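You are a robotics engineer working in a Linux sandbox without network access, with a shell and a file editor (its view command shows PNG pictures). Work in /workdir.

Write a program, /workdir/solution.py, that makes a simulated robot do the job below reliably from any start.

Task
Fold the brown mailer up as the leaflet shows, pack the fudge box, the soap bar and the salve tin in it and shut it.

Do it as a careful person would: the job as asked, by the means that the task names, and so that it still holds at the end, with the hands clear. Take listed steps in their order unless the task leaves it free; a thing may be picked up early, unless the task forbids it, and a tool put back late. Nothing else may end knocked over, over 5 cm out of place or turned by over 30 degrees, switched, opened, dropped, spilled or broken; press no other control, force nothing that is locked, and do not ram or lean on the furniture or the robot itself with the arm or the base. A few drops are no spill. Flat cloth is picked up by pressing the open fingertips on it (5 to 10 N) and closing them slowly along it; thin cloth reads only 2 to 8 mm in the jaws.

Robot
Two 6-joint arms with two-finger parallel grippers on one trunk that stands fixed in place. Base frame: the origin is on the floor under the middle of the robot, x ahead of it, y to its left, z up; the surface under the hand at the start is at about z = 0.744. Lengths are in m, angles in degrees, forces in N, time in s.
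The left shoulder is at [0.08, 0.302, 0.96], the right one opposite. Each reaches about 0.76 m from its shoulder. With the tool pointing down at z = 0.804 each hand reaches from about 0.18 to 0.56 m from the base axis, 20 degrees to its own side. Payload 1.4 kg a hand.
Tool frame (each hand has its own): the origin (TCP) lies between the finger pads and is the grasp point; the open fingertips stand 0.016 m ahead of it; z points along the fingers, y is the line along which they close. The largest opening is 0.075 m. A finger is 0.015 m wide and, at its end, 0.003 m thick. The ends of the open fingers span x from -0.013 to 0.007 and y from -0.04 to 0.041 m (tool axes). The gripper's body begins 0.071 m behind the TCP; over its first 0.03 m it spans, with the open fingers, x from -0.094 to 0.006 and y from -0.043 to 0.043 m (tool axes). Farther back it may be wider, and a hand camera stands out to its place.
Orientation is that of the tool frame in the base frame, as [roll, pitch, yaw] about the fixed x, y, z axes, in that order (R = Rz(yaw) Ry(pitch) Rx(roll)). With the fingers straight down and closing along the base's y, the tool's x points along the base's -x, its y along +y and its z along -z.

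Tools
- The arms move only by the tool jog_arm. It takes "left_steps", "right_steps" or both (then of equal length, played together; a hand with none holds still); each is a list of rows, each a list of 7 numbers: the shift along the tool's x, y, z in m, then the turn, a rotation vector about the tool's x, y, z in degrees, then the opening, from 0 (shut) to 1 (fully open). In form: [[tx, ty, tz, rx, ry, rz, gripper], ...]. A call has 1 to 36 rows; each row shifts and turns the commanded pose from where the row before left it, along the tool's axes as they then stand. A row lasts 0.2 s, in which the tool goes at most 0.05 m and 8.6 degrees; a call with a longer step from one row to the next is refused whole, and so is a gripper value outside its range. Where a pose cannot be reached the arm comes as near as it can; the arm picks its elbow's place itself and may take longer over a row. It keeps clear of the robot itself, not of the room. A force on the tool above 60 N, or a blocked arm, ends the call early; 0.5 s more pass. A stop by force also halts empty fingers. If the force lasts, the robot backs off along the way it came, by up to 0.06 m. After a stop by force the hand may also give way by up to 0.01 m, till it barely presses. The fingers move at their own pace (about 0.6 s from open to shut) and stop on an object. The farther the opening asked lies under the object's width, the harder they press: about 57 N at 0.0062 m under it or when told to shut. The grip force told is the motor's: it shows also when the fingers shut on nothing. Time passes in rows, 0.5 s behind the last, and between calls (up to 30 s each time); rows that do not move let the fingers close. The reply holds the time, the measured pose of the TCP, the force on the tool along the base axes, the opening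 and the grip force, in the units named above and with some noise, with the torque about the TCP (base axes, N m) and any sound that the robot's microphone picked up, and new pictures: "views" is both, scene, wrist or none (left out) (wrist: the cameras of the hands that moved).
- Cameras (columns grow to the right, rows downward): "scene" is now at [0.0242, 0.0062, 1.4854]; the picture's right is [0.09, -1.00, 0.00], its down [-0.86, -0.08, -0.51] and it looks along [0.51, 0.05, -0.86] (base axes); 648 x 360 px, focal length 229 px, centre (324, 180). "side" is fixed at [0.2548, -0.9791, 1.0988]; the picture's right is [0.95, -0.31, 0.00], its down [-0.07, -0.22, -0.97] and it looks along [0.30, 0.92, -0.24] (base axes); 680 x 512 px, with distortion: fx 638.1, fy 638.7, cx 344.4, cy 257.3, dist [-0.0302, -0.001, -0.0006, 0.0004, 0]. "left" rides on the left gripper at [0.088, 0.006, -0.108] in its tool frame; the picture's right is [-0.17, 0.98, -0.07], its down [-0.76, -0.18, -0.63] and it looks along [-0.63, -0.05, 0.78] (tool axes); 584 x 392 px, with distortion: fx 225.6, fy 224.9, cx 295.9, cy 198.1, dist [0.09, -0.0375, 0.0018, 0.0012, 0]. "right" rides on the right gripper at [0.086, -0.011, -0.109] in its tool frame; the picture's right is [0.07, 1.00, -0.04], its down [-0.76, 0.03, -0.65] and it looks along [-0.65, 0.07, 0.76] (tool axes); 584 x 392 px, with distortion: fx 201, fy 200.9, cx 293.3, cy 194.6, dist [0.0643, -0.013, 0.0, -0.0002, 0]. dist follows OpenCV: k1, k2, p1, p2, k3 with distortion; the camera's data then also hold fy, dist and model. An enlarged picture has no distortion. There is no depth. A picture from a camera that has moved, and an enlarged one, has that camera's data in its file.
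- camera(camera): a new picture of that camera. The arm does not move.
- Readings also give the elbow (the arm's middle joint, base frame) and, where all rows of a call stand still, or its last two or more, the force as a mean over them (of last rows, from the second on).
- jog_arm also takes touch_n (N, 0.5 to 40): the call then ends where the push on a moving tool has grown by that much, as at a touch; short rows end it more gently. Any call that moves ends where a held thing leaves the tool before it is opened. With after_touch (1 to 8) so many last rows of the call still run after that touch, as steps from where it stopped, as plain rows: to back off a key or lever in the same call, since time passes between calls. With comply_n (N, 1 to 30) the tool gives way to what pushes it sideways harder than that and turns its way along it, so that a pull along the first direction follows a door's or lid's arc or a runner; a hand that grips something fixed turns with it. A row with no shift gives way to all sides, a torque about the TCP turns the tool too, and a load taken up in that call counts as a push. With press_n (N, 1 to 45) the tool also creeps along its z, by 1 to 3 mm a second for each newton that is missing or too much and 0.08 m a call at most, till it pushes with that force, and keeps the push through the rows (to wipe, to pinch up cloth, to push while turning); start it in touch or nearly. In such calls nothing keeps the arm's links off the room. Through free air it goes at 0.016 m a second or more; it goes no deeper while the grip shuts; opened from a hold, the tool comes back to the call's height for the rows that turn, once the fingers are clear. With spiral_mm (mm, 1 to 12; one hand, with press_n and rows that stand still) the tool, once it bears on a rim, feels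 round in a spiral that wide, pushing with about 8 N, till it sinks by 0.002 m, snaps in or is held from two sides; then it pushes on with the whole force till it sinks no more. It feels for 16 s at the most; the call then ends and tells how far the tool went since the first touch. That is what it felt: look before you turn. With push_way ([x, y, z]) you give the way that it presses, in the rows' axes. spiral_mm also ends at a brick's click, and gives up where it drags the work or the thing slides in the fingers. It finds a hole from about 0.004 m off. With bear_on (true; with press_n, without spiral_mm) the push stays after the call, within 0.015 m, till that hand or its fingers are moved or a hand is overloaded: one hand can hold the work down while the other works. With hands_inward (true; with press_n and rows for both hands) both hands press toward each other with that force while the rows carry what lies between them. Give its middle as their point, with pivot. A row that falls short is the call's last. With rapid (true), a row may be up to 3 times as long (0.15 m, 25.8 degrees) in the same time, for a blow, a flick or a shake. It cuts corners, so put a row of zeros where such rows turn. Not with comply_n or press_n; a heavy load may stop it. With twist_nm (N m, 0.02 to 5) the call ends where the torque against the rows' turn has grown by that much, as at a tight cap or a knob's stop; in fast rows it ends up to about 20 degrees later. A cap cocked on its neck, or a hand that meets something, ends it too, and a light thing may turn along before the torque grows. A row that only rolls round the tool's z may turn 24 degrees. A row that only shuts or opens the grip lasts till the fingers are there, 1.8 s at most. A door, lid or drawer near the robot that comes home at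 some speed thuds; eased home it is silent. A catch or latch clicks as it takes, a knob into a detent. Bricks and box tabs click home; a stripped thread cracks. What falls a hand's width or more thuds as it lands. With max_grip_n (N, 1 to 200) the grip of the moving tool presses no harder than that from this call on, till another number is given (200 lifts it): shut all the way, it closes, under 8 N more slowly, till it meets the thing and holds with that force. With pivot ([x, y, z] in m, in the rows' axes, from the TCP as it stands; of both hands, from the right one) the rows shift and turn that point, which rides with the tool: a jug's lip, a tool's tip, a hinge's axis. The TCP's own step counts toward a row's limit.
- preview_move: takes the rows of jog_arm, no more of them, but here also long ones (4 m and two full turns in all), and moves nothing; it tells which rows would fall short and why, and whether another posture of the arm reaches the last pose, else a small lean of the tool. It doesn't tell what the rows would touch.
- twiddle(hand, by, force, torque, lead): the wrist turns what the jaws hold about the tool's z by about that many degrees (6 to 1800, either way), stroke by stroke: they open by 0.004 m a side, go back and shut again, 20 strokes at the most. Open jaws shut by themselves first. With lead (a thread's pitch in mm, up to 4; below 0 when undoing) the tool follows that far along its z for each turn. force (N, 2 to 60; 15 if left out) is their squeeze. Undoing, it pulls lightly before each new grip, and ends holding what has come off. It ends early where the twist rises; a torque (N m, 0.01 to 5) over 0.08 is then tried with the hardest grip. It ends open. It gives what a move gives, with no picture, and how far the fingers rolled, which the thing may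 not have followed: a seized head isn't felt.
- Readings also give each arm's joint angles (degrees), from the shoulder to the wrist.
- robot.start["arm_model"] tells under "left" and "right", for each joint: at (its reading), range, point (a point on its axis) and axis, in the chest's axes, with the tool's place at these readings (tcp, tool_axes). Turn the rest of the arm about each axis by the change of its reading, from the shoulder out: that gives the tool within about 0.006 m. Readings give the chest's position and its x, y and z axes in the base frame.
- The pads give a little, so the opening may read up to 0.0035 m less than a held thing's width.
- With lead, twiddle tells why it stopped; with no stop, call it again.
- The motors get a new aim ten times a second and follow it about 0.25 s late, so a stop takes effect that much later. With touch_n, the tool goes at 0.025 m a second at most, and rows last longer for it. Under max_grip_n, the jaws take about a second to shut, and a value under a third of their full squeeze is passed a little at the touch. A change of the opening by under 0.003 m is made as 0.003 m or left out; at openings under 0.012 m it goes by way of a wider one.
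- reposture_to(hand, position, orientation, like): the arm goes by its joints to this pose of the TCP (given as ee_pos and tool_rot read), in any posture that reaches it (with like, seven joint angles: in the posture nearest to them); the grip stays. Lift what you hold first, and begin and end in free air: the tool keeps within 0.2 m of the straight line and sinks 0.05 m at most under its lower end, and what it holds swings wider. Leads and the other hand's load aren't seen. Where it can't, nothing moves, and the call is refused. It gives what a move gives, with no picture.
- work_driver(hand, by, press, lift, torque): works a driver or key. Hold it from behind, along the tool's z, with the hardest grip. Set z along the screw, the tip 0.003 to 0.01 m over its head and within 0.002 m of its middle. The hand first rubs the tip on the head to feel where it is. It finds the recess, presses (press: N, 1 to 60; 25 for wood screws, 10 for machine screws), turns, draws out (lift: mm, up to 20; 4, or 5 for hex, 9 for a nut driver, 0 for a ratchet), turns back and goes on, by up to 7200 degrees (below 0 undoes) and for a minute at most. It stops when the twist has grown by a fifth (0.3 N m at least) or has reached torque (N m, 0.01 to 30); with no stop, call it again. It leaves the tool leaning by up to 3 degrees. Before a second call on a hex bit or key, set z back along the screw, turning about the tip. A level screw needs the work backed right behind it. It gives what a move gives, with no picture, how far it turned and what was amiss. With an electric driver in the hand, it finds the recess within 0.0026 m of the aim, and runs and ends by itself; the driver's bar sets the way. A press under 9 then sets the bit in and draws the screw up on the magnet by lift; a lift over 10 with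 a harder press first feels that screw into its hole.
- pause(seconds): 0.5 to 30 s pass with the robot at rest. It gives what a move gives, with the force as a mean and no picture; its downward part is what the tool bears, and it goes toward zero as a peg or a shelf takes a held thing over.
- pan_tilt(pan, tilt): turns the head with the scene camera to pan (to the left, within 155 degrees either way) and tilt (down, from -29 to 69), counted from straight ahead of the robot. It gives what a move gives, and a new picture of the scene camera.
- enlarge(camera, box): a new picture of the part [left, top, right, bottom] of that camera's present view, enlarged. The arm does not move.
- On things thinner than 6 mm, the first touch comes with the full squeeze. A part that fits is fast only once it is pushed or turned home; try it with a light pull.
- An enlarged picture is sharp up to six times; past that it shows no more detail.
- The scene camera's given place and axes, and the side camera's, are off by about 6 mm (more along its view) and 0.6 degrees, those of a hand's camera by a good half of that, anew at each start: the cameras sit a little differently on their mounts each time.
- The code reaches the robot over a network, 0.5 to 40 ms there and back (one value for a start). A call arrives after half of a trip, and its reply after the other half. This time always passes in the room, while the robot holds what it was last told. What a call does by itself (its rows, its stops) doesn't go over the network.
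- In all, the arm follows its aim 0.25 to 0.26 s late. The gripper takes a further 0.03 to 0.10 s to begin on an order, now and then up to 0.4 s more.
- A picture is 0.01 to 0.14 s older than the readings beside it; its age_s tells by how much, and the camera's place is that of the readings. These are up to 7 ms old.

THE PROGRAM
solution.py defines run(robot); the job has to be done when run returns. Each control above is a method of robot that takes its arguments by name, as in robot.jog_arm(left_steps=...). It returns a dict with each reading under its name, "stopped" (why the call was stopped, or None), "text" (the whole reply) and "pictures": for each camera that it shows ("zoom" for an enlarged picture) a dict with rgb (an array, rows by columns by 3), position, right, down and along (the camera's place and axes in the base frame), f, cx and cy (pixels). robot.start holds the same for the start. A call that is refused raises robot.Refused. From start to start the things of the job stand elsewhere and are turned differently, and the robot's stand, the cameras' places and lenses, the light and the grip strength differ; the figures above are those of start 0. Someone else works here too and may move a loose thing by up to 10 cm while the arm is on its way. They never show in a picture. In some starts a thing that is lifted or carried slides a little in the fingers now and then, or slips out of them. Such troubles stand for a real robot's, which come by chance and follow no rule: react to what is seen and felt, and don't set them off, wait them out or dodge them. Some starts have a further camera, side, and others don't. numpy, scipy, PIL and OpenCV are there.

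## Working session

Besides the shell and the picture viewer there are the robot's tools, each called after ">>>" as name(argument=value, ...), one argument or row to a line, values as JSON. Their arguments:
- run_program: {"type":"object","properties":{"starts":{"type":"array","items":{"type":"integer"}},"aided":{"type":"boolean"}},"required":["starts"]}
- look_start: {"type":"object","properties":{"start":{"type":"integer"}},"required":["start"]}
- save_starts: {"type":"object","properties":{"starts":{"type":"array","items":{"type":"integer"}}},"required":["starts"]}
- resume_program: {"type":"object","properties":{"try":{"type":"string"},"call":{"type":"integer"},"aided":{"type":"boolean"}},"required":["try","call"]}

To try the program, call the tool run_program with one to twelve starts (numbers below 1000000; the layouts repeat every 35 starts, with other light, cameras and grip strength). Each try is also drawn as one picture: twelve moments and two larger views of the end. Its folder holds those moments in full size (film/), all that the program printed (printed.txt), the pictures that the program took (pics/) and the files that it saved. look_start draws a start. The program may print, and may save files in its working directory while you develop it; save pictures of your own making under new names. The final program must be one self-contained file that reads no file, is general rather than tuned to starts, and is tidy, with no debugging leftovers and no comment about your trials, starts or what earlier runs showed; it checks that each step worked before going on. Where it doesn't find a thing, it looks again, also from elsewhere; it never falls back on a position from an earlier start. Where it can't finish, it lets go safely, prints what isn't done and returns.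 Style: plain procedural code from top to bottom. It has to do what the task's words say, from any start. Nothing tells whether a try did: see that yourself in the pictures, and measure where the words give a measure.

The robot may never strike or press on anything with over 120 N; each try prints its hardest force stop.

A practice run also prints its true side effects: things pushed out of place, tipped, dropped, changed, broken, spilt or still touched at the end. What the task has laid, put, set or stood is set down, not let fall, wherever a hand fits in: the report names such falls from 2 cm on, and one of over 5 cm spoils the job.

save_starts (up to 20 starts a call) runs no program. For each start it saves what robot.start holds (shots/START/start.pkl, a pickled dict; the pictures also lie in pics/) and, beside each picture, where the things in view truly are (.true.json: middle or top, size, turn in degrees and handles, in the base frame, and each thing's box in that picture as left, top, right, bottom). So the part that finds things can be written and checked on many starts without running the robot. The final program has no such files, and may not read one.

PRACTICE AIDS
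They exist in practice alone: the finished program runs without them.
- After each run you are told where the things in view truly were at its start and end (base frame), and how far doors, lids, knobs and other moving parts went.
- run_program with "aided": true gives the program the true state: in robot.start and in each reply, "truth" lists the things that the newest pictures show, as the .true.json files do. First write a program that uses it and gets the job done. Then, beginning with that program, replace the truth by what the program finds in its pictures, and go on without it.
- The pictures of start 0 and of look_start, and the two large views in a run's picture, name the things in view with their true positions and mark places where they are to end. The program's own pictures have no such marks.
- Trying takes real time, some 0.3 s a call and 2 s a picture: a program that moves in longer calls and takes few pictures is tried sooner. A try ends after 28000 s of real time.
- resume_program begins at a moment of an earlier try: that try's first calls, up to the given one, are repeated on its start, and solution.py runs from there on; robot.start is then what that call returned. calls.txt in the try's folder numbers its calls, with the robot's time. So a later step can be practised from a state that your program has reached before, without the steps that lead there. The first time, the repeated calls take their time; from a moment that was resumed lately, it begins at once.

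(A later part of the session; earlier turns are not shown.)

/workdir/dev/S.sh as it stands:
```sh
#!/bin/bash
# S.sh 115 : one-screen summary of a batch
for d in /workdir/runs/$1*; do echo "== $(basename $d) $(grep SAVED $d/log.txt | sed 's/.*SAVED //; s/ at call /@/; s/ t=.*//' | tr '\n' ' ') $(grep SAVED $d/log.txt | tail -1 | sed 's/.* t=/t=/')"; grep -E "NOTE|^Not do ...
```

>>> run_program(
  starts=[211,212,213,214,215,216,217,218,219,220,221,222],
  aided=true,
)

```text
start 211: the program ran to its end; ended at 838 s after 659 calls; force stops 0; side effects: none; picture: runs/185_start211/film.png
truly, at the start (base frame, m): brown mailer middle [0.45, 0.049, 0.748], turned -72.0 degrees; fudge box middle [0.422, 0.408, 0.757], turned -104.0 degrees; brown mailer inside top [0.454, 0.05, 0.749], turned -72.0 degrees; soap bar middle [0.419, -0.222, 0.756], turned -16.0 degrees; salve tin middle [0.624, 0.47, 0.757], turned -161.0 degrees; brown mailer left inner wall middle [0.386, 0.241, 0.748], turned to 0.0 degrees (shut 90.0, open 0.0); brown mailer left wall top middle [0.397, 0.207, 0.748], turned to 0.0 degrees (shut 90.0, open 0.0); brown mailer left front ear middle [0.326, 0.135, 0.748], turned to -0.0 degrees (shut 90.0, open 0.0); brown mailer left outer wall middle [0.409, 0.173, 0.748], turned to -0.0 degrees (shut 90.0, open 0.0); brown mailer front wall middle [0.363, 0.02, 0.748], turned to 0.0 degrees (shut 90.0, open 0.0); brown mailer right front ear middle [0.402, -0.095, 0.748], turned to -0.0 degrees (shut 90.0, open 0.0); brown mailer left back ear middle [0.497, 0.192, 0.748], turned to 0.0 degrees (shut 90.0, open 0.0); brown mailer right outer wall middle [0.491, -0.076, 0.748], turned to -0.0 degrees (shut 90.0,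 open 0.0); brown mailer right wall top middle [0.502, -0.11, 0.748], turned to 0.0 degrees (shut 90.0, open 0.0); brown mailer back wall middle [0.537, 0.078, 0.748], turned to -0.0 degrees (shut 90.0, open 0.0); brown mailer right inner wall middle [0.513, -0.143, 0.748], turned to 0.0 degrees (shut 90.0, open 0.0)
truly, at the end (base frame, m): brown mailer middle [0.402, 0.009, 0.748], turned -89.0 degrees; soap bar middle [0.411, -0.044, 0.759], turned 4.0 degrees; salve tin middle [0.405, 0.01, 0.76], turned -158.0 degrees
truly, parts that move: brown mailer left inner wall turns from 90 (shut) to 0 (open) degrees: 0 at the start, 0 to 109 on the way, 86.2 at the end; brown mailer left wall top turns from 90 (shut) to 0 (open) degrees: 0 at the start, 0 to 98.9 on the way, 93.2 at the end; brown mailer left front ear turns from 90 (shut) to 0 (open) degrees: -0 at the start, -75.4 to 156.6 on the way, 89.5 at the end; brown mailer left outer wall turns from 90 (shut) to 0 (open) degrees: -0 at the start, -0 to 90.4 on the way, 89.6 at the end; brown mailer front wall turns from 90 (shut) to 0 (open) degrees: 0 at the start, 0 to 160.4 on the way, 89.2 at the end; brown mailer right front ear turns from 90 (shut) to 0 (open) degrees: -0 at the start, -75.4 to 160.3 on the way, 89.5 at the end; brown mailer left back ear turns from 90 (shut) to 0 (open) degrees: 0 at the start, -73.7 to 152.3 on the way, 90 at the end; brown mailer right outer wall turns from 90 (shut) to 0 (open) degrees: -0 at the start, -0 to 90.4 on the way, 89.6 at the end

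start 212: the program ran to its end; ended at 845 s after 655 calls; force stops 0; side effects: none; picture: runs/185_start212/film.png
truly, at the start (base frame, m): brown mailer middle [0.411, 0.211, 0.751], turned -48.0 degrees; fudge box middle [0.379, 0.506, 0.759], turned -49.0 degrees; brown mailer inside top [0.414, 0.214, 0.753], turned -48.0 degrees; soap bar middle [0.653, 0.499, 0.759], turned 147.0 degrees; salve tin middle [0.404, -0.213, 0.758], turned -163.0 degrees; brown mailer left inner wall middle [0.276, 0.362, 0.751], turned to 0.0 degrees (shut 90.0, open 0.0); brown mailer left wall top middle [0.3, 0.336, 0.751], turned to -0.0 degrees (shut 90.0, open 0.0); brown mailer front wall middle [0.343, 0.15, 0.751], turned to 0.0 degrees (shut 90.0, open 0.0); brown mailer left outer wall middle [0.324, 0.309, 0.751], turned to -0.0 degrees (shut 90.0, open 0.0); brown mailer left back ear middle [0.397, 0.362, 0.751], turned to 0.0 degrees (shut 90.0, open 0.0); brown mailer right front ear middle [0.425, 0.061, 0.751], turned to -0.0 degrees (shut 90.0, open 0.0); brown mailer left front ear middle [0.263, 0.241, 0.751], turned to -0.0 degrees (shut 90.0, open 0.0); brown mailer left lid wing middle [0.473, 0.416, 0.751], turned to 0.0 degrees (shut 90.0, open 0.0); brown mailer right outer wall middle [0.498, 0.114, 0.751], turned to -0.0 degrees (shut 90.0, open 0.0); brown mailer back wall middle [0.479, 0.272, 0.751], turned to -0.0 degrees (shut 90.0, open 0.0); brown mailer right wall top middle [0.522, 0.087, 0.751], turned to 0.0 degrees (shut 90.0, open 0.0)
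truly, at the end (base frame, m): soap bar middle [0.41, -0.06, 0.762], turned -179.0 degrees
truly, parts that move: brown mailer left inner wall turns from 90 (shut) to 0 (open) degrees: 0 at the start, 0 to 105.7 on the way, 85.9 at the end; brown mailer left wall top turns from 90 (shut) to 0 (open) degrees: -0 at the start, -0 to 98.4 on the way, 93.5 at the end; brown mailer front wall turns from 90 (shut) to 0 (open) degrees: 0 at the start, 0 to 160.7 on the way, 89.2 at the end; brown mailer left outer wall turns from 90 (shut) to 0 (open) degrees: -0 at the start, -0 to 90.4 on the way, 89.6 at the end; brown mailer left back ear turns from 90 (shut) to 0 (open) degrees: 0 at the start, -74.5 to 153.2 on the way, 89.5 at the end; brown mailer right front ear turns from 90 (shut) to 0 (open) degrees: -0 at the start, -76.7 to 155.4 on the way, 89.5 at the end; brown mailer left front ear turns from 90 (shut) to 0 (open) degrees: -0 at the start, -76.7 to 160.2 on the way, 89.6 at the end; brown mailer left lid wing turns from 90 (shut) to 0 (open) degrees: 0 at the start, 0 to 159.6 on the way, 91.7 at the end

start 213: the program ran to its end; ended at 934 s after 711 calls; force stops 0; side effects: none; picture: runs/185_start213/film.png
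truly, at the start (base frame, m): brown mailer middle [0.461, 0.042, 0.746], turned -37.0 degrees; fudge box middle [0.306, 0.292, 0.754], turned -124.0 degrees; brown mailer inside top [0.463, 0.045, 0.748], turned -37.0 degrees; soap bar middle [0.461, -0.218, 0.754], turned 106.0 degrees; salve tin middle [0.421, 0.283, 0.755], turned 140.0 degrees; brown mailer left inner wall middle [0.299, 0.162, 0.746], turned to 0.0 degrees (shut 90.0, open 0.0); brown mailer left wall top middle [0.327, 0.141, 0.746], turned to 0.0 degrees (shut 90.0, open 0.0); brown mailer left back ear middle [0.417, 0.186, 0.746], turned to 0.0 degrees (shut 90.0, open 0.0); brown mailer left outer wall middle [0.356, 0.12, 0.746], turned to -0.0 degrees (shut 90.0, open 0.0); brown mailer left lid wing middle [0.48, 0.254, 0.746], turned to 0.0 degrees (shut 90.0, open 0.0); brown mailer left front ear middle [0.31, 0.042, 0.746], turned to -0.0 degrees (shut 90.0, open 0.0); brown mailer back wall middle [0.516, 0.115, 0.746], turned to -0.0 degrees (shut 90.0, open 0.0); brown mailer lid middle [0.569, 0.187, 0.746], turned to -0.0 degrees (shut 90.0, open 0.0); brown mailer front wall middle [0.406, -0.032, 0.746], turned to 0.0 degrees (shut 90.0, open 0.0); brown mailer tuck flap middle [0.621, 0.257, 0.746], turned to -0.0 degrees (shut 90.0, open 0.0); brown mailer right back ear middle [0.612, 0.042, 0.746], turned to 0.0 degrees (shut 90.0, open 0.0)
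truly, at the end (base frame, m): brown mailer middle [0.417, 0.007, 0.746], turned -89.0 degrees; soap bar middle [0.419, -0.045, 0.757], turned -179.0 degrees
truly, parts that move: brown mailer left inner wall turns from 90 (shut) to 0 (open) degrees: 0 at the start, 0 to 110.9 on the way, 86.3 at the end; brown mailer left wall top turns from 90 (shut) to 0 (open) degrees: 0 at the start, 0 to 98.8 on the way, 93 at the end; brown mailer left back ear turns from 90 (shut) to 0 (open) degrees: 0 at the start, -28.1 to 153.3 on the way, 89.5 at the end; brown mailer left outer wall turns from 90 (shut) to 0 (open) degrees: -0 at the start, -0 to 90.4 on the way, 89.6 at the end; brown mailer left lid wing turns from 90 (shut) to 0 (open) degrees: 0 at the start, 0 to 161.3 on the way, 92.7 at the end; brown mailer left front ear turns from 90 (shut) to 0 (open) degrees: -0 at the start, -73.6 to 164.8 on the way, 89.5 at the end; brown mailer back wall turns from 90 (shut) to 0 (open) degrees: -0 at the start, -0 to 149.1 on the way, 91 at the end; brown mailer lid turns from 90 (shut) to 0 (open) degrees: -0 at the start, -1.1 to 91.3 on the way, 91.3 at the end

start 214: the program ran to its end; ended at 956 s after 720 calls; force stops 0; side effects: none; picture: runs/185_start214/film.png
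truly, at the start (base frame, m): brown mailer middle [0.371, 0.101, 0.733], turned -93.0 degrees; fudge box middle [0.513, 0.285, 0.741], turned -41.0 degrees; brown mailer inside top [0.375, 0.101, 0.735], turned -93.0 degrees; soap bar middle [0.264, 0.426, 0.742], turned 139.0 degrees; salve tin middle [0.269, -0.361, 0.741], turned 163.0 degrees; brown mailer right front ear middle [0.273, -0.015, 0.733], turned to -0.0 degrees (shut 90.0, open 0.0); brown mailer right outer wall middle [0.363, -0.03, 0.733], turned to -0.0 degrees (shut 90.0, open 0.0); brown mailer right wall top middle [0.361, -0.066, 0.733], turned to 0.0 degrees (shut 90.0, open 0.0); brown mailer right inner wall middle [0.359, -0.101, 0.733], turned to 0.0 degrees (shut 90.0, open 0.0); brown mailer left front ear middle [0.288, 0.227, 0.733], turned to -0.0 degrees (shut 90.0, open 0.0); brown mailer left wall top middle [0.381, 0.267, 0.733], turned to 0.0 degrees (shut 90.0, open 0.0); brown mailer front wall middle [0.28, 0.106, 0.733], turned to 0.0 degrees (shut 90.0, open 0.0); brown mailer left inner wall middle [0.383, 0.303, 0.733], turned to 0.0 degrees (shut 90.0, open 0.0); brown mailer left outer wall middle [0.378, 0.232, 0.733], turned to -0.0 degrees (shut 90.0, open 0.0); brown mailer right back ear middle [0.453, -0.025, 0.733], turned to 0.0 degrees (shut 90.0, open 0.0); brown mailer left back ear middle [0.468, 0.217, 0.733], turned to 0.0 degrees (shut 90.0, open 0.0)
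truly, at the end (base frame, m): brown mailer middle [0.401, -0.004, 0.733], turned -90.0 degrees; soap bar middle [0.406, -0.062, 0.745], turned -1.0 degrees
truly, parts that move: brown mailer right front ear turns from 90 (shut) to 0 (open) degrees: -0 at the start, -76 to 157.3 on the way, 89.5 at the end; brown mailer right outer wall turns from 90 (shut) to 0 (open) degrees: -0 at the start, -0 to 90.4 on the way, 89.6 at the end; brown mailer right wall top turns from 90 (shut) to 0 (open) degrees: 0 at the start, -0.4 to 98.6 on the way, 87.5 at the end; brown mailer right inner wall turns from 90 (shut) to 0 (open) degrees: 0 at the start, 0 to 111.2 on the way, 91.9 at the end; brown mailer left front ear turns from 90 (shut) to 0 (open) degrees: -0 at the start, -76 to 161.9 on the way, 89.5 at the end; brown mailer left wall top turns from 90 (shut) to 0 (open) degrees: 0 at the start, 0 to 98.9 on the way, 93.8 at the end; brown mailer front wall turns from 90 (shut) to 0 (open) degrees: 0 at the start, 0 to 160.5 on the way, 89.3 at the end; brown mailer left inner wall turns from 90 (shut) to 0 (open) degrees: 0 at the start, 0 to 108.3 on the way, 85.6 at the end

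start 215: the program ran to its end; ended at 1002 s after 755 calls; force stops 0; side effects: none; picture: runs/185_start215/film.png
truly, at the start (base frame, m): brown mailer middle [0.406, -0.059, 0.741], turned 144.0 degrees; fudge box middle [0.447, 0.377, 0.75], turned 34.0 degrees; brown mailer inside top [0.404, -0.062, 0.743], turned 144.0 degrees; soap bar middle [0.28, 0.287, 0.75], turned 15.0 degrees; salve tin middle [0.315, -0.46, 0.749], turned 4.0 degrees; brown mailer lid middle [0.3, -0.206, 0.741], turned to -0.0 degrees (shut 90.0, open 0.0); brown mailer back wall middle [0.353, -0.133, 0.741], turned to -0.0 degrees (shut 90.0, open 0.0); brown mailer right lid wing middle [0.21, -0.142, 0.741], turned to 0.0 degrees (shut 90.0, open 0.0); brown mailer right back ear middle [0.255, -0.061, 0.741], turned to 0.0 degrees (shut 90.0, open 0.0); brown mailer right inner wall middle [0.242, 0.059, 0.741], turned to 0.0 degrees (shut 90.0, open 0.0); brown mailer tuck flap middle [0.25, -0.276, 0.741], turned to -0.0 degrees (shut 90.0, open 0.0); brown mailer right wall top middle [0.271, 0.038, 0.741], turned to 0.0 degrees (shut 90.0, open 0.0); brown mailer left lid wing middle [0.39, -0.272, 0.741], turned to 0.0 degrees (shut 90.0, open 0.0); brown mailer right outer wall middle [0.3, 0.017, 0.741], turned to -0.0 degrees (shut 90.0, open 0.0); brown mailer left back ear middle [0.452, -0.203, 0.741], turned to 0.0 degrees (shut 90.0, open 0.0); brown mailer right front ear middle [0.36, 0.085, 0.741], turned to -0.0 degrees (shut 90.0, open 0.0)
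truly, at the end (base frame, m): soap bar middle [0.423, -0.049, 0.753], turned 2.0 degrees
truly, parts that move: brown mailer lid turns from 90 (shut) to 0 (open) degrees: -0 at the start, -22.5 to 91.1 on the way, 91.1 at the end; brown mailer back wall turns from 90 (shut) to 0 (open) degrees: -0 at the start, -0 to 161.1 on the way, 91.2 at the end; brown mailer right lid wing turns from 90 (shut) to 0 (open) degrees: 0 at the start, 0 to 160.2 on the way, 92.3 at the end; brown mailer right back ear turns from 90 (shut) to 0 (open) degrees: 0 at the start, -74.1 to 153.5 on the way, 89.5 at the end; brown mailer right inner wall turns from 90 (shut) to 0 (open) degrees: 0 at the start, 0 to 119.4 on the way, 87.5 at the end; brown mailer tuck flap turns from 90 (shut) to 0 (open) degrees: -0 at the start, -0.1 to 114.3 on the way, 88.5 at the end; brown mailer right wall top turns from 90 (shut) to 0 (open) degrees: 0 at the start, -0.5 to 92.9 on the way, 91.9 at the end; brown mailer left lid wing turns from 90 (shut) to 0 (open) degrees: 0 at the start, 0 to 159.7 on the way, 92.1 at the end

start 216: the program ran to its end; ended at 889 s after 687 calls; force stops 0; side effects: none; picture: runs/185_start216/film.png
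truly, at the start (base frame, m): brown mailer middle [0.397, 0.009, 0.734], turned -66.0 degrees; fudge box middle [0.573, 0.34, 0.743], turned 180.0 degrees; brown mailer inside top [0.4, 0.011, 0.736], turned -66.0 degrees; soap bar middle [0.447, 0.308, 0.743], turned 122.0 degrees; salve tin middle [0.372, -0.271, 0.742], turned -60.0 degrees; brown mailer right front ear middle [0.364, -0.138, 0.734], turned to -0.0 degrees (shut 90.0, open 0.0); brown mailer left inner wall middle [0.314, 0.194, 0.734], turned to 0.0 degrees (shut 90.0, open 0.0); brown mailer front wall middle [0.313, -0.028, 0.734], turned to 0.0 degrees (shut 90.0, open 0.0); brown mailer left wall top middle [0.328, 0.161, 0.734], turned to 0.0 degrees (shut 90.0, open 0.0); brown mailer left back ear middle [0.429, 0.157, 0.734], turned to 0.0 degrees (shut 90.0, open 0.0); brown mailer left outer wall middle [0.343, 0.129, 0.734], turned to -0.0 degrees (shut 90.0, open 0.0); brown mailer right outer wall middle [0.45, -0.11, 0.734], turned to -0.0 degrees (shut 90.0, open 0.0); brown mailer right wall top middle [0.465, -0.143, 0.734], turned to 0.0 degrees (shut 90.0, open 0.0); brown mailer left lid wing middle [0.517, 0.185, 0.734], turned to 0.0 degrees (shut 90.0, open 0.0); brown mailer left front ear middle [0.265, 0.083, 0.734], turned to -0.0 degrees (shut 90.0, open 0.0); brown mailer right inner wall middle [0.479, -0.175, 0.734], turned to 0.0 degrees (shut 90.0, open 0.0)
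truly, at the end (base frame, m): brown mailer middle [0.411, -0.01, 0.734], turned -89.0 degrees; soap bar middle [0.419, -0.064, 0.746], turned -178.0 degrees
truly, parts that move: brown mailer right front ear turns from 90 (shut) to 0 (open) degrees: -0 at the start, -75.6 to 152.4 on the way, 89.5 at the end; brown mailer left inner wall turns from 90 (shut) to 0 (open) degrees: 0 at the start, 0 to 109.5 on the way, 88.3 at the end; brown mailer front wall turns from 90 (shut) to 0 (open) degrees: 0 at the start, 0 to 160.5 on the way, 89.2 at the end; brown mailer left wall top turns from 90 (shut) to 0 (open) degrees: 0 at the start, 0 to 98.5 on the way, 91.1 at the end; brown mailer left back ear turns from 90 (shut) to 0 (open) degrees: 0 at the start, -74.9 to 152.2 on the way, 89.5 at the end; brown mailer left outer wall turns from 90 (shut) to 0 (open) degrees: -0 at the start, -0 to 90.4 on the way, 89.6 at the end; brown mailer right outer wall turns from 90 (shut) to 0 (open) degrees: -0 at the start, -0 to 90.4 on the way, 89.6 at the end; brown mailer right wall top turns from 90 (shut) to 0 (open) degrees: 0 at the start, -0.4 to 98.4 on the way, 93.8 at the end

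start 217: the program ran to its end; ended at 948 s after 765 calls; force stops 0; side effects: none; picture: runs/185_start217/film.png
truly, at the start (base frame, m): brown mailer middle [0.43, -0.096, 0.749], turned 6.0 degrees; fudge box middle [0.646, 0.25, 0.758], turned -128.0 degrees; brown mailer inside top [0.429, -0.092, 0.751], turned 6.0 degrees; soap bar middle [0.499, 0.264, 0.758], turned -7.0 degrees; salve tin middle [0.378, -0.332, 0.757], turned 83.0 degrees; brown mailer left lid wing middle [0.299, 0.073, 0.749], turned to 0.0 degrees (shut 90.0, open 0.0); brown mailer lid middle [0.41, 0.085, 0.749], turned to -0.0 degrees (shut 90.0, open 0.0); brown mailer tuck flap middle [0.4, 0.17, 0.749], turned to -0.0 degrees (shut 90.0, open 0.0); brown mailer left outer wall middle [0.3, -0.11, 0.749], turned to -0.0 degrees (shut 90.0, open 0.0); brown mailer left back ear middle [0.299, -0.02, 0.749], turned to 0.0 degrees (shut 90.0, open 0.0); brown mailer left wall top middle [0.264, -0.114, 0.749], turned to 0.0 degrees (shut 90.0, open 0.0); brown mailer left front ear middle [0.319, -0.199, 0.749], turned to -0.0 degrees (shut 90.0, open 0.0); brown mailer back wall middle [0.42, -0.005, 0.749], turned to -0.0 degrees (shut 90.0, open 0.0); brown mailer left inner wall middle [0.229, -0.118, 0.749], turned to 0.0 degrees (shut 90.0, open 0.0); brown mailer front wall middle [0.44, -0.186, 0.749], turned to 0.0 degrees (shut 90.0, open 0.0); brown mailer right lid wing middle [0.52, 0.097, 0.749], turned to 0.0 degrees (shut 90.0, open 0.0)
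truly, at the end (base frame, m): brown mailer middle [0.409, 0.012, 0.749], turned -90.0 degrees; soap bar middle [0.41, -0.044, 0.761], turned 2.0 degrees; salve tin middle [0.412, 0.014, 0.76], turned 38.0 degrees
truly, parts that move: brown mailer left lid wing turns from 90 (shut) to 0 (open) degrees: 0 at the start, 0 to 159.8 on the way, 92.2 at the end; brown mailer lid turns from 90 (shut) to 0 (open) degrees: -0 at the start, -19.3 to 91.1 on the way, 91.1 at the end; brown mailer tuck flap turns from 90 (shut) to 0 (open) degrees: -0 at the start, -0 to 122.2 on the way, 88.5 at the end; brown mailer left outer wall turns from 90 (shut) to 0 (open) degrees: -0 at the start, -0 to 90.4 on the way, 89.6 at the end; brown mailer left back ear turns from 90 (shut) to 0 (open) degrees: 0 at the start, -67 to 156.4 on the way, 90 at the end; brown mailer left wall top turns from 90 (shut) to 0 (open) degrees: 0 at the start, 0 to 94.2 on the way, 93.1 at the end; brown mailer left front ear turns from 90 (shut) to 0 (open) degrees: -0 at the start, -75.3 to 157.2 on the way, 89.5 at the end; brown mailer back wall turns from 90 (shut) to 0 (open) degrees: -0 at the start, -0 to 158.8 on the way, 91.2 at the end

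start 218: the program ran to its end; ended at 921 s after 735 calls; force stops 0; side effects: none; picture: runs/185_start218/film.png
truly, at the start (base frame, m): brown mailer middle [0.368, 0.042, 0.74], turned 1.0 degrees; fudge box middle [0.269, 0.498, 0.75], turned 164.0 degrees; brown mailer inside top [0.368, 0.046, 0.742], turned 1.0 degrees; soap bar middle [0.511, 0.309, 0.749], turned 45.0 degrees; salve tin middle [0.492, -0.259, 0.748], turned 139.0 degrees; brown mailer left front ear middle [0.248, -0.05, 0.74], turned to -0.0 degrees (shut 90.0, open 0.0); brown mailer front wall middle [0.369, -0.049, 0.74], turned to 0.0 degrees (shut 90.0, open 0.0); brown mailer left outer wall middle [0.237, 0.04, 0.74], turned to -0.0 degrees (shut 90.0, open 0.0); brown mailer left wall top middle [0.201, 0.039, 0.74], turned to -0.0 degrees (shut 90.0, open 0.0); brown mailer left inner wall middle [0.166, 0.038, 0.74], turned to -0.0 degrees (shut 90.0, open 0.0); brown mailer lid middle [0.364, 0.223, 0.74], turned to -0.0 degrees (shut 90.0, open 0.0); brown mailer left lid wing middle [0.253, 0.222, 0.74], turned to 0.0 degrees (shut 90.0, open 0.0); brown mailer tuck flap middle [0.363, 0.31, 0.74], turned to -0.0 degrees (shut 90.0, open 0.0); brown mailer left back ear middle [0.245, 0.13, 0.74], turned to 0.0 degrees (shut 90.0, open 0.0); brown mailer back wall middle [0.366, 0.134, 0.74], turned to -0.0 degrees (shut 90.0, open 0.0); brown mailer right front ear middle [0.491, -0.046, 0.74], turned to -0.0 degrees (shut 90.0, open 0.0)
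truly, at the end (base frame, m): brown mailer middle [0.414, -0.002, 0.74], turned -90.0 degrees; soap bar middle [0.417, -0.058, 0.752], turned 2.0 degrees
truly, parts that move: brown mailer left front ear turns from 90 (shut) to 0 (open) degrees: -0 at the start, -74.4 to 154.2 on the way, 89.5 at the end; brown mailer front wall turns from 90 (shut) to 0 (open) degrees: 0 at the start, 0 to 160 on the way, 89.2 at the end; brown mailer left outer wall turns from 90 (shut) to 0 (open) degrees: -0 at the start, -0 to 90.4 on the way, 89.6 at the end; brown mailer left wall top turns from 90 (shut) to 0 (open) degrees: -0 at the start, -0 to 98.9 on the way, 91.4 at the end; brown mailer left inner wall turns from 90 (shut) to 0 (open) degrees: -0 at the start, -0 to 119.4 on the way, 87.9 at the end; brown mailer lid turns from 90 (shut) to 0 (open) degrees: -0 at the start, -16.7 to 91.1 on the way, 91.1 at the end; brown mailer left lid wing turns from 90 (shut) to 0 (open) degrees: 0 at the start, 0 to 159.2 on the way, 91.5 at the end; brown mailer tuck flap turns from 90 (shut) to 0 (open) degrees: -0 at the start, -0 to 117.9 on the way, 88.5 at the end

start 219: the program ran to its end; ended at 999 s after 764 calls; force stops 0; side effects: none; picture: runs/185_start219/film.png
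truly, at the start (base frame, m): brown mailer middle [0.514, 0.026, 0.75], turned 158.0 degrees; fudge box middle [0.431, 0.39, 0.759], turned 112.0 degrees; brown mailer inside top [0.512, 0.022, 0.752], turned 158.0 degrees; soap bar middle [0.441, 0.298, 0.759], turned -143.0 degrees; salve tin middle [0.505, -0.401, 0.759], turned -76.0 degrees; brown mailer right inner wall middle [0.326, 0.101, 0.75], turned to 0.0 degrees (shut 90.0, open 0.0); brown mailer right front ear middle [0.435, 0.155, 0.75], turned to -0.0 degrees (shut 90.0, open 0.0); brown mailer right wall top middle [0.359, 0.088, 0.75], turned to 0.0 degrees (shut 90.0, open 0.0); brown mailer right outer wall middle [0.392, 0.075, 0.75], turned to -0.0 degrees (shut 90.0, open 0.0); brown mailer right lid wing middle [0.343, -0.101, 0.75], turned to 0.0 degrees (shut 90.0, open 0.0); brown mailer right back ear middle [0.367, -0.013, 0.75], turned to 0.0 degrees (shut 90.0, open 0.0); brown mailer front wall middle [0.548, 0.111, 0.75], turned to 0.0 degrees (shut 90.0, open 0.0); brown mailer lid middle [0.446, -0.142, 0.75], turned to -0.0 degrees (shut 90.0, open 0.0); brown mailer tuck flap middle [0.414, -0.222, 0.75], turned to -0.0 degrees (shut 90.0, open 0.0); brown mailer back wall middle [0.479, -0.059, 0.75], turned to -0.0 degrees (shut 90.0, open 0.0); brown mailer left lid wing middle [0.549, -0.184, 0.75], turned to 0.0 degrees (shut 90.0, open 0.0)
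truly, at the end (base frame, m): brown mailer middle [0.4, 0.011, 0.75], turned -88.0 degrees; soap bar middle [0.405, -0.043, 0.762], turned -179.0 degrees; salve tin middle [0.401, 0.009, 0.762], turned -116.0 degrees
truly, parts that move: brown mailer right inner wall turns from 90 (shut) to 0 (open) degrees: 0 at the start, 0 to 119.4 on the way, 93.2 at the end; brown mailer right front ear turns from 90 (shut) to 0 (open) degrees: -0 at the start, -75.4 to 154.7 on the way, 89.5 at the end; brown mailer right wall top turns from 90 (shut) to 0 (open) degrees: 0 at the start, -0.5 to 87.7 on the way, 86.2 at the end; brown mailer right outer wall turns from 90 (shut) to 0 (open) degrees: -0 at the start, -0 to 90.4 on the way, 89.6 at the end; brown mailer right lid wing turns from 90 (shut) to 0 (open) degrees: 0 at the start, 0 to 159.3 on the way, 91.6 at the end; brown mailer right back ear turns from 90 (shut) to 0 (open) degrees: 0 at the start, -74.1 to 151.1 on the way, 89.5 at the end; brown mailer front wall turns from 90 (shut) to 0 (open) degrees: 0 at the start, -0.1 to 160.4 on the way, 89.3 at the end; brown mailer lid turns from 90 (shut) to 0 (open) degrees: -0 at the start, -23 to 91.3 on the way, 91.3 at the end

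start 220: the program ran to its end; ended at 897 s after 698 calls; force stops 0; side effects: none; picture: runs/185_start220/film.png
truly, at the start (base frame, m): brown mailer middle [0.33, -0.006, 0.735], turned -120.0 degrees; fudge box middle [0.667, 0.114, 0.743], turned 141.0 degrees; brown mailer inside top [0.334, -0.008, 0.737], turned -120.0 degrees; soap bar middle [0.417, 0.366, 0.743], turned 162.0 degrees; salve tin middle [0.387, -0.34, 0.744], turned -169.0 degrees; brown mailer right outer wall middle [0.266, -0.12, 0.735], turned to -0.0 degrees (shut 90.0, open 0.0); brown mailer right wall top middle [0.248, -0.151, 0.735], turned to 0.0 degrees (shut 90.0, open 0.0); brown mailer right front ear middle [0.192, -0.067, 0.735], turned to -0.0 degrees (shut 90.0, open 0.0); brown mailer left front ear middle [0.312, 0.144, 0.735], turned to -0.0 degrees (shut 90.0, open 0.0); brown mailer right inner wall middle [0.231, -0.182, 0.735], turned to 0.0 degrees (shut 90.0, open 0.0); brown mailer right back ear middle [0.349, -0.156, 0.735], turned to 0.0 degrees (shut 90.0, open 0.0); brown mailer front wall middle [0.251, 0.039, 0.735], turned to 0.0 degrees (shut 90.0, open 0.0); brown mailer left outer wall middle [0.395, 0.108, 0.735], turned to -0.0 degrees (shut 90.0, open 0.0); brown mailer left wall top middle [0.413, 0.139, 0.735], turned to 0.0 degrees (shut 90.0, open 0.0); brown mailer back wall middle [0.41, -0.051, 0.735], turned to -0.0 degrees (shut 90.0, open 0.0); brown mailer left inner wall middle [0.43, 0.17, 0.735], turned to 0.0 degrees (shut 90.0, open 0.0)
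truly, at the end (base frame, m): brown mailer middle [0.416, 0.016, 0.735], turned -89.0 degrees; soap bar middle [0.427, -0.039, 0.746], turned -179.0 degrees
truly, parts that move: brown mailer right outer wall turns from 90 (shut) to 0 (open) degrees: -0 at the start, -0 to 90.4 on the way, 89.6 at the end; brown mailer right wall top turns from 90 (shut) to 0 (open) degrees: 0 at the start, -0.4 to 98.4 on the way, 93.4 at the end; brown mailer right front ear turns from 90 (shut) to 0 (open) degrees: -0 at the start, -76.6 to 154.1 on the way, 89.5 at the end; brown mailer left front ear turns from 90 (shut) to 0 (open) degrees: -0 at the start, -76.6 to 157.9 on the way, 89.5 at the end; brown mailer right inner wall turns from 90 (shut) to 0 (open) degrees: 0 at the start, 0 to 107.8 on the way, 86 at the end; brown mailer right back ear turns from 90 (shut) to 0 (open) degrees: 0 at the start, -59.5 to 151.6 on the way, 89.5 at the end; brown mailer front wall turns from 90 (shut) to 0 (open) degrees: 0 at the start, 0 to 160.8 on the way, 89.2 at the end; brown mailer left outer wall turns from 90 (shut) to 0 (open) degrees: -0 at the start, -0 to 90.4 on the way, 89.6 at the end

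start 221: the program ran to its end; ended at 853 s after 680 calls; force stops 0; side effects: none; picture: runs/185_start221/film.png
truly, at the start (base frame, m): brown mailer middle [0.444, 0.094, 0.735], turned -86.0 degrees; fudge box middle [0.401, 0.395, 0.744], turned 48.0 degrees; brown mailer inside top [0.448, 0.095, 0.737], turned -86.0 degrees; soap bar middle [0.574, 0.326, 0.743], turned 165.0 degrees; salve tin middle [0.498, -0.377, 0.744], turned -126.0 degrees; brown mailer left front ear middle [0.346, 0.209, 0.735], turned to -0.0 degrees (shut 90.0, open 0.0); brown mailer left wall top middle [0.433, 0.261, 0.735], turned to 0.0 degrees (shut 90.0, open 0.0); brown mailer left inner wall middle [0.43, 0.296, 0.735], turned to 0.0 degrees (shut 90.0, open 0.0); brown mailer left outer wall middle [0.435, 0.225, 0.735], turned to -0.0 degrees (shut 90.0, open 0.0); brown mailer left back ear middle [0.526, 0.222, 0.735], turned to 0.0 degrees (shut 90.0, open 0.0); brown mailer front wall middle [0.353, 0.088, 0.735], turned to 0.0 degrees (shut 90.0, open 0.0); brown mailer right front ear middle [0.362, -0.033, 0.735], turned to -0.0 degrees (shut 90.0, open 0.0); brown mailer back wall middle [0.536, 0.101, 0.735], turned to -0.0 degrees (shut 90.0, open 0.0); brown mailer left lid wing middle [0.618, 0.218, 0.735], turned to 0.0 degrees (shut 90.0, open 0.0); brown mailer right wall top middle [0.456, -0.072, 0.735], turned to 0.0 degrees (shut 90.0, open 0.0); brown mailer right outer wall middle [0.453, -0.036, 0.735], turned to -0.0 degrees (shut 90.0, open 0.0)
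truly, at the end (base frame, m): brown mailer middle [0.405, -0.006, 0.735], turned -90.0 degrees; soap bar middle [0.415, -0.06, 0.746], turned -179.0 degrees
truly, parts that move: brown mailer left front ear turns from 90 (shut) to 0 (open) degrees: -0 at the start, -74.3 to 154.7 on the way, 89.5 at the end; brown mailer left wall top turns from 90 (shut) to 0 (open) degrees: 0 at the start, 0 to 98.8 on the way, 93.7 at the end; brown mailer left inner wall turns from 90 (shut) to 0 (open) degrees: 0 at the start, 0 to 119.5 on the way, 85.7 at the end; brown mailer left outer wall turns from 90 (shut) to 0 (open) degrees: -0 at the start, -1.2 to 90.4 on the way, 89.6 at the end; brown mailer left back ear turns from 90 (shut) to 0 (open) degrees: 0 at the start, -72.5 to 151.7 on the way, 89.5 at the end; brown mailer front wall turns from 90 (shut) to 0 (open) degrees: 0 at the start, 0 to 160.1 on the way, 89.2 at the end; brown mailer right front ear turns from 90 (shut) to 0 (open) degrees: -0 at the start, -74.3 to 158.9 on the way, 89.5 at the end; brown mailer back wall turns from 90 (shut) to 0 (open) degrees: -0 at the start, -0 to 160.6 on the way, 91.2 at the end

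start 222: the program ran to its end; ended at 1007 s after 762 calls; force stops 0; side effects: none; picture: runs/185_start222/film.png
truly, at the start (base frame, m): brown mailer middle [0.455, -0.061, 0.736], turned -107.0 degrees; fudge box middle [0.453, 0.235, 0.745], turned -136.0 degrees; brown mailer inside top [0.459, -0.062, 0.738], turned -107.0 degrees; soap bar middle [0.633, 0.269, 0.745], turned -46.0 degrees; salve tin middle [0.394, -0.505, 0.744], turned 43.0 degrees; brown mailer right front ear middle [0.333, -0.151, 0.736], turned to -0.0 degrees (shut 90.0, open 0.0); brown mailer front wall middle [0.368, -0.034, 0.736], turned to 0.0 degrees (shut 90.0, open 0.0); brown mailer right outer wall middle [0.417, -0.186, 0.736], turned to -0.0 degrees (shut 90.0, open 0.0); brown mailer right wall top middle [0.406, -0.221, 0.736], turned to 0.0 degrees (shut 90.0, open 0.0); brown mailer right inner wall middle [0.396, -0.254, 0.736], turned to 0.0 degrees (shut 90.0, open 0.0); brown mailer left front ear middle [0.404, 0.081, 0.736], turned to -0.0 degrees (shut 90.0, open 0.0); brown mailer right back ear middle [0.506, -0.203, 0.736], turned to 0.0 degrees (shut 90.0, open 0.0); brown mailer back wall middle [0.543, -0.088, 0.736], turned to -0.0 degrees (shut 90.0, open 0.0); brown mailer left outer wall middle [0.493, 0.064, 0.736], turned to -0.0 degrees (shut 90.0, open 0.0); brown mailer left wall top middle [0.503, 0.099, 0.736], turned to 0.0 degrees (shut 90.0, open 0.0); brown mailer left inner wall middle [0.514, 0.132, 0.736], turned to 0.0 degrees (shut 90.0, open 0.0)
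truly, at the end (base frame, m): brown mailer middle [0.416, -0.008, 0.736], turned -89.0 degrees; soap bar middle [0.421, -0.063, 0.748], turned 1.0 degrees; salve tin middle [0.42, -0.005, 0.747], turned 154.0 degrees
truly, parts that move: brown mailer right front ear turns from 90 (shut) to 0 (open) degrees: -0 at the start, -73.2 to 156 on the way, 89.5 at the end; brown mailer front wall turns from 90 (shut) to 0 (open) degrees: 0 at the start, 0 to 159.7 on the way, 89.2 at the end; brown mailer right outer wall turns from 90 (shut) to 0 (open) degrees: -0 at the start, -0 to 90.4 on the way, 89.6 at the end; brown mailer right wall top turns from 90 (shut) to 0 (open) degrees: 0 at the start, -0.3 to 98.9 on the way, 93.1 at the end; brown mailer right inner wall turns from 90 (shut) to 0 (open) degrees: 0 at the start, 0 to 109.3 on the way, 86.3 at the end; brown mailer left front ear turns from 90 (shut) to 0 (open) degrees: -0 at the start, -73.2 to 159 on the way, 89.6 at the end; brown mailer right back ear turns from 90 (shut) to 0 (open) degrees: 0 at the start, -60.4 to 157.7 on the way, 89.5 at the end; brown mailer back wall turns from 90 (shut) to 0 (open) degrees: -0 at the start, -0 to 156.8 on the way, 91.2 at the end
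```

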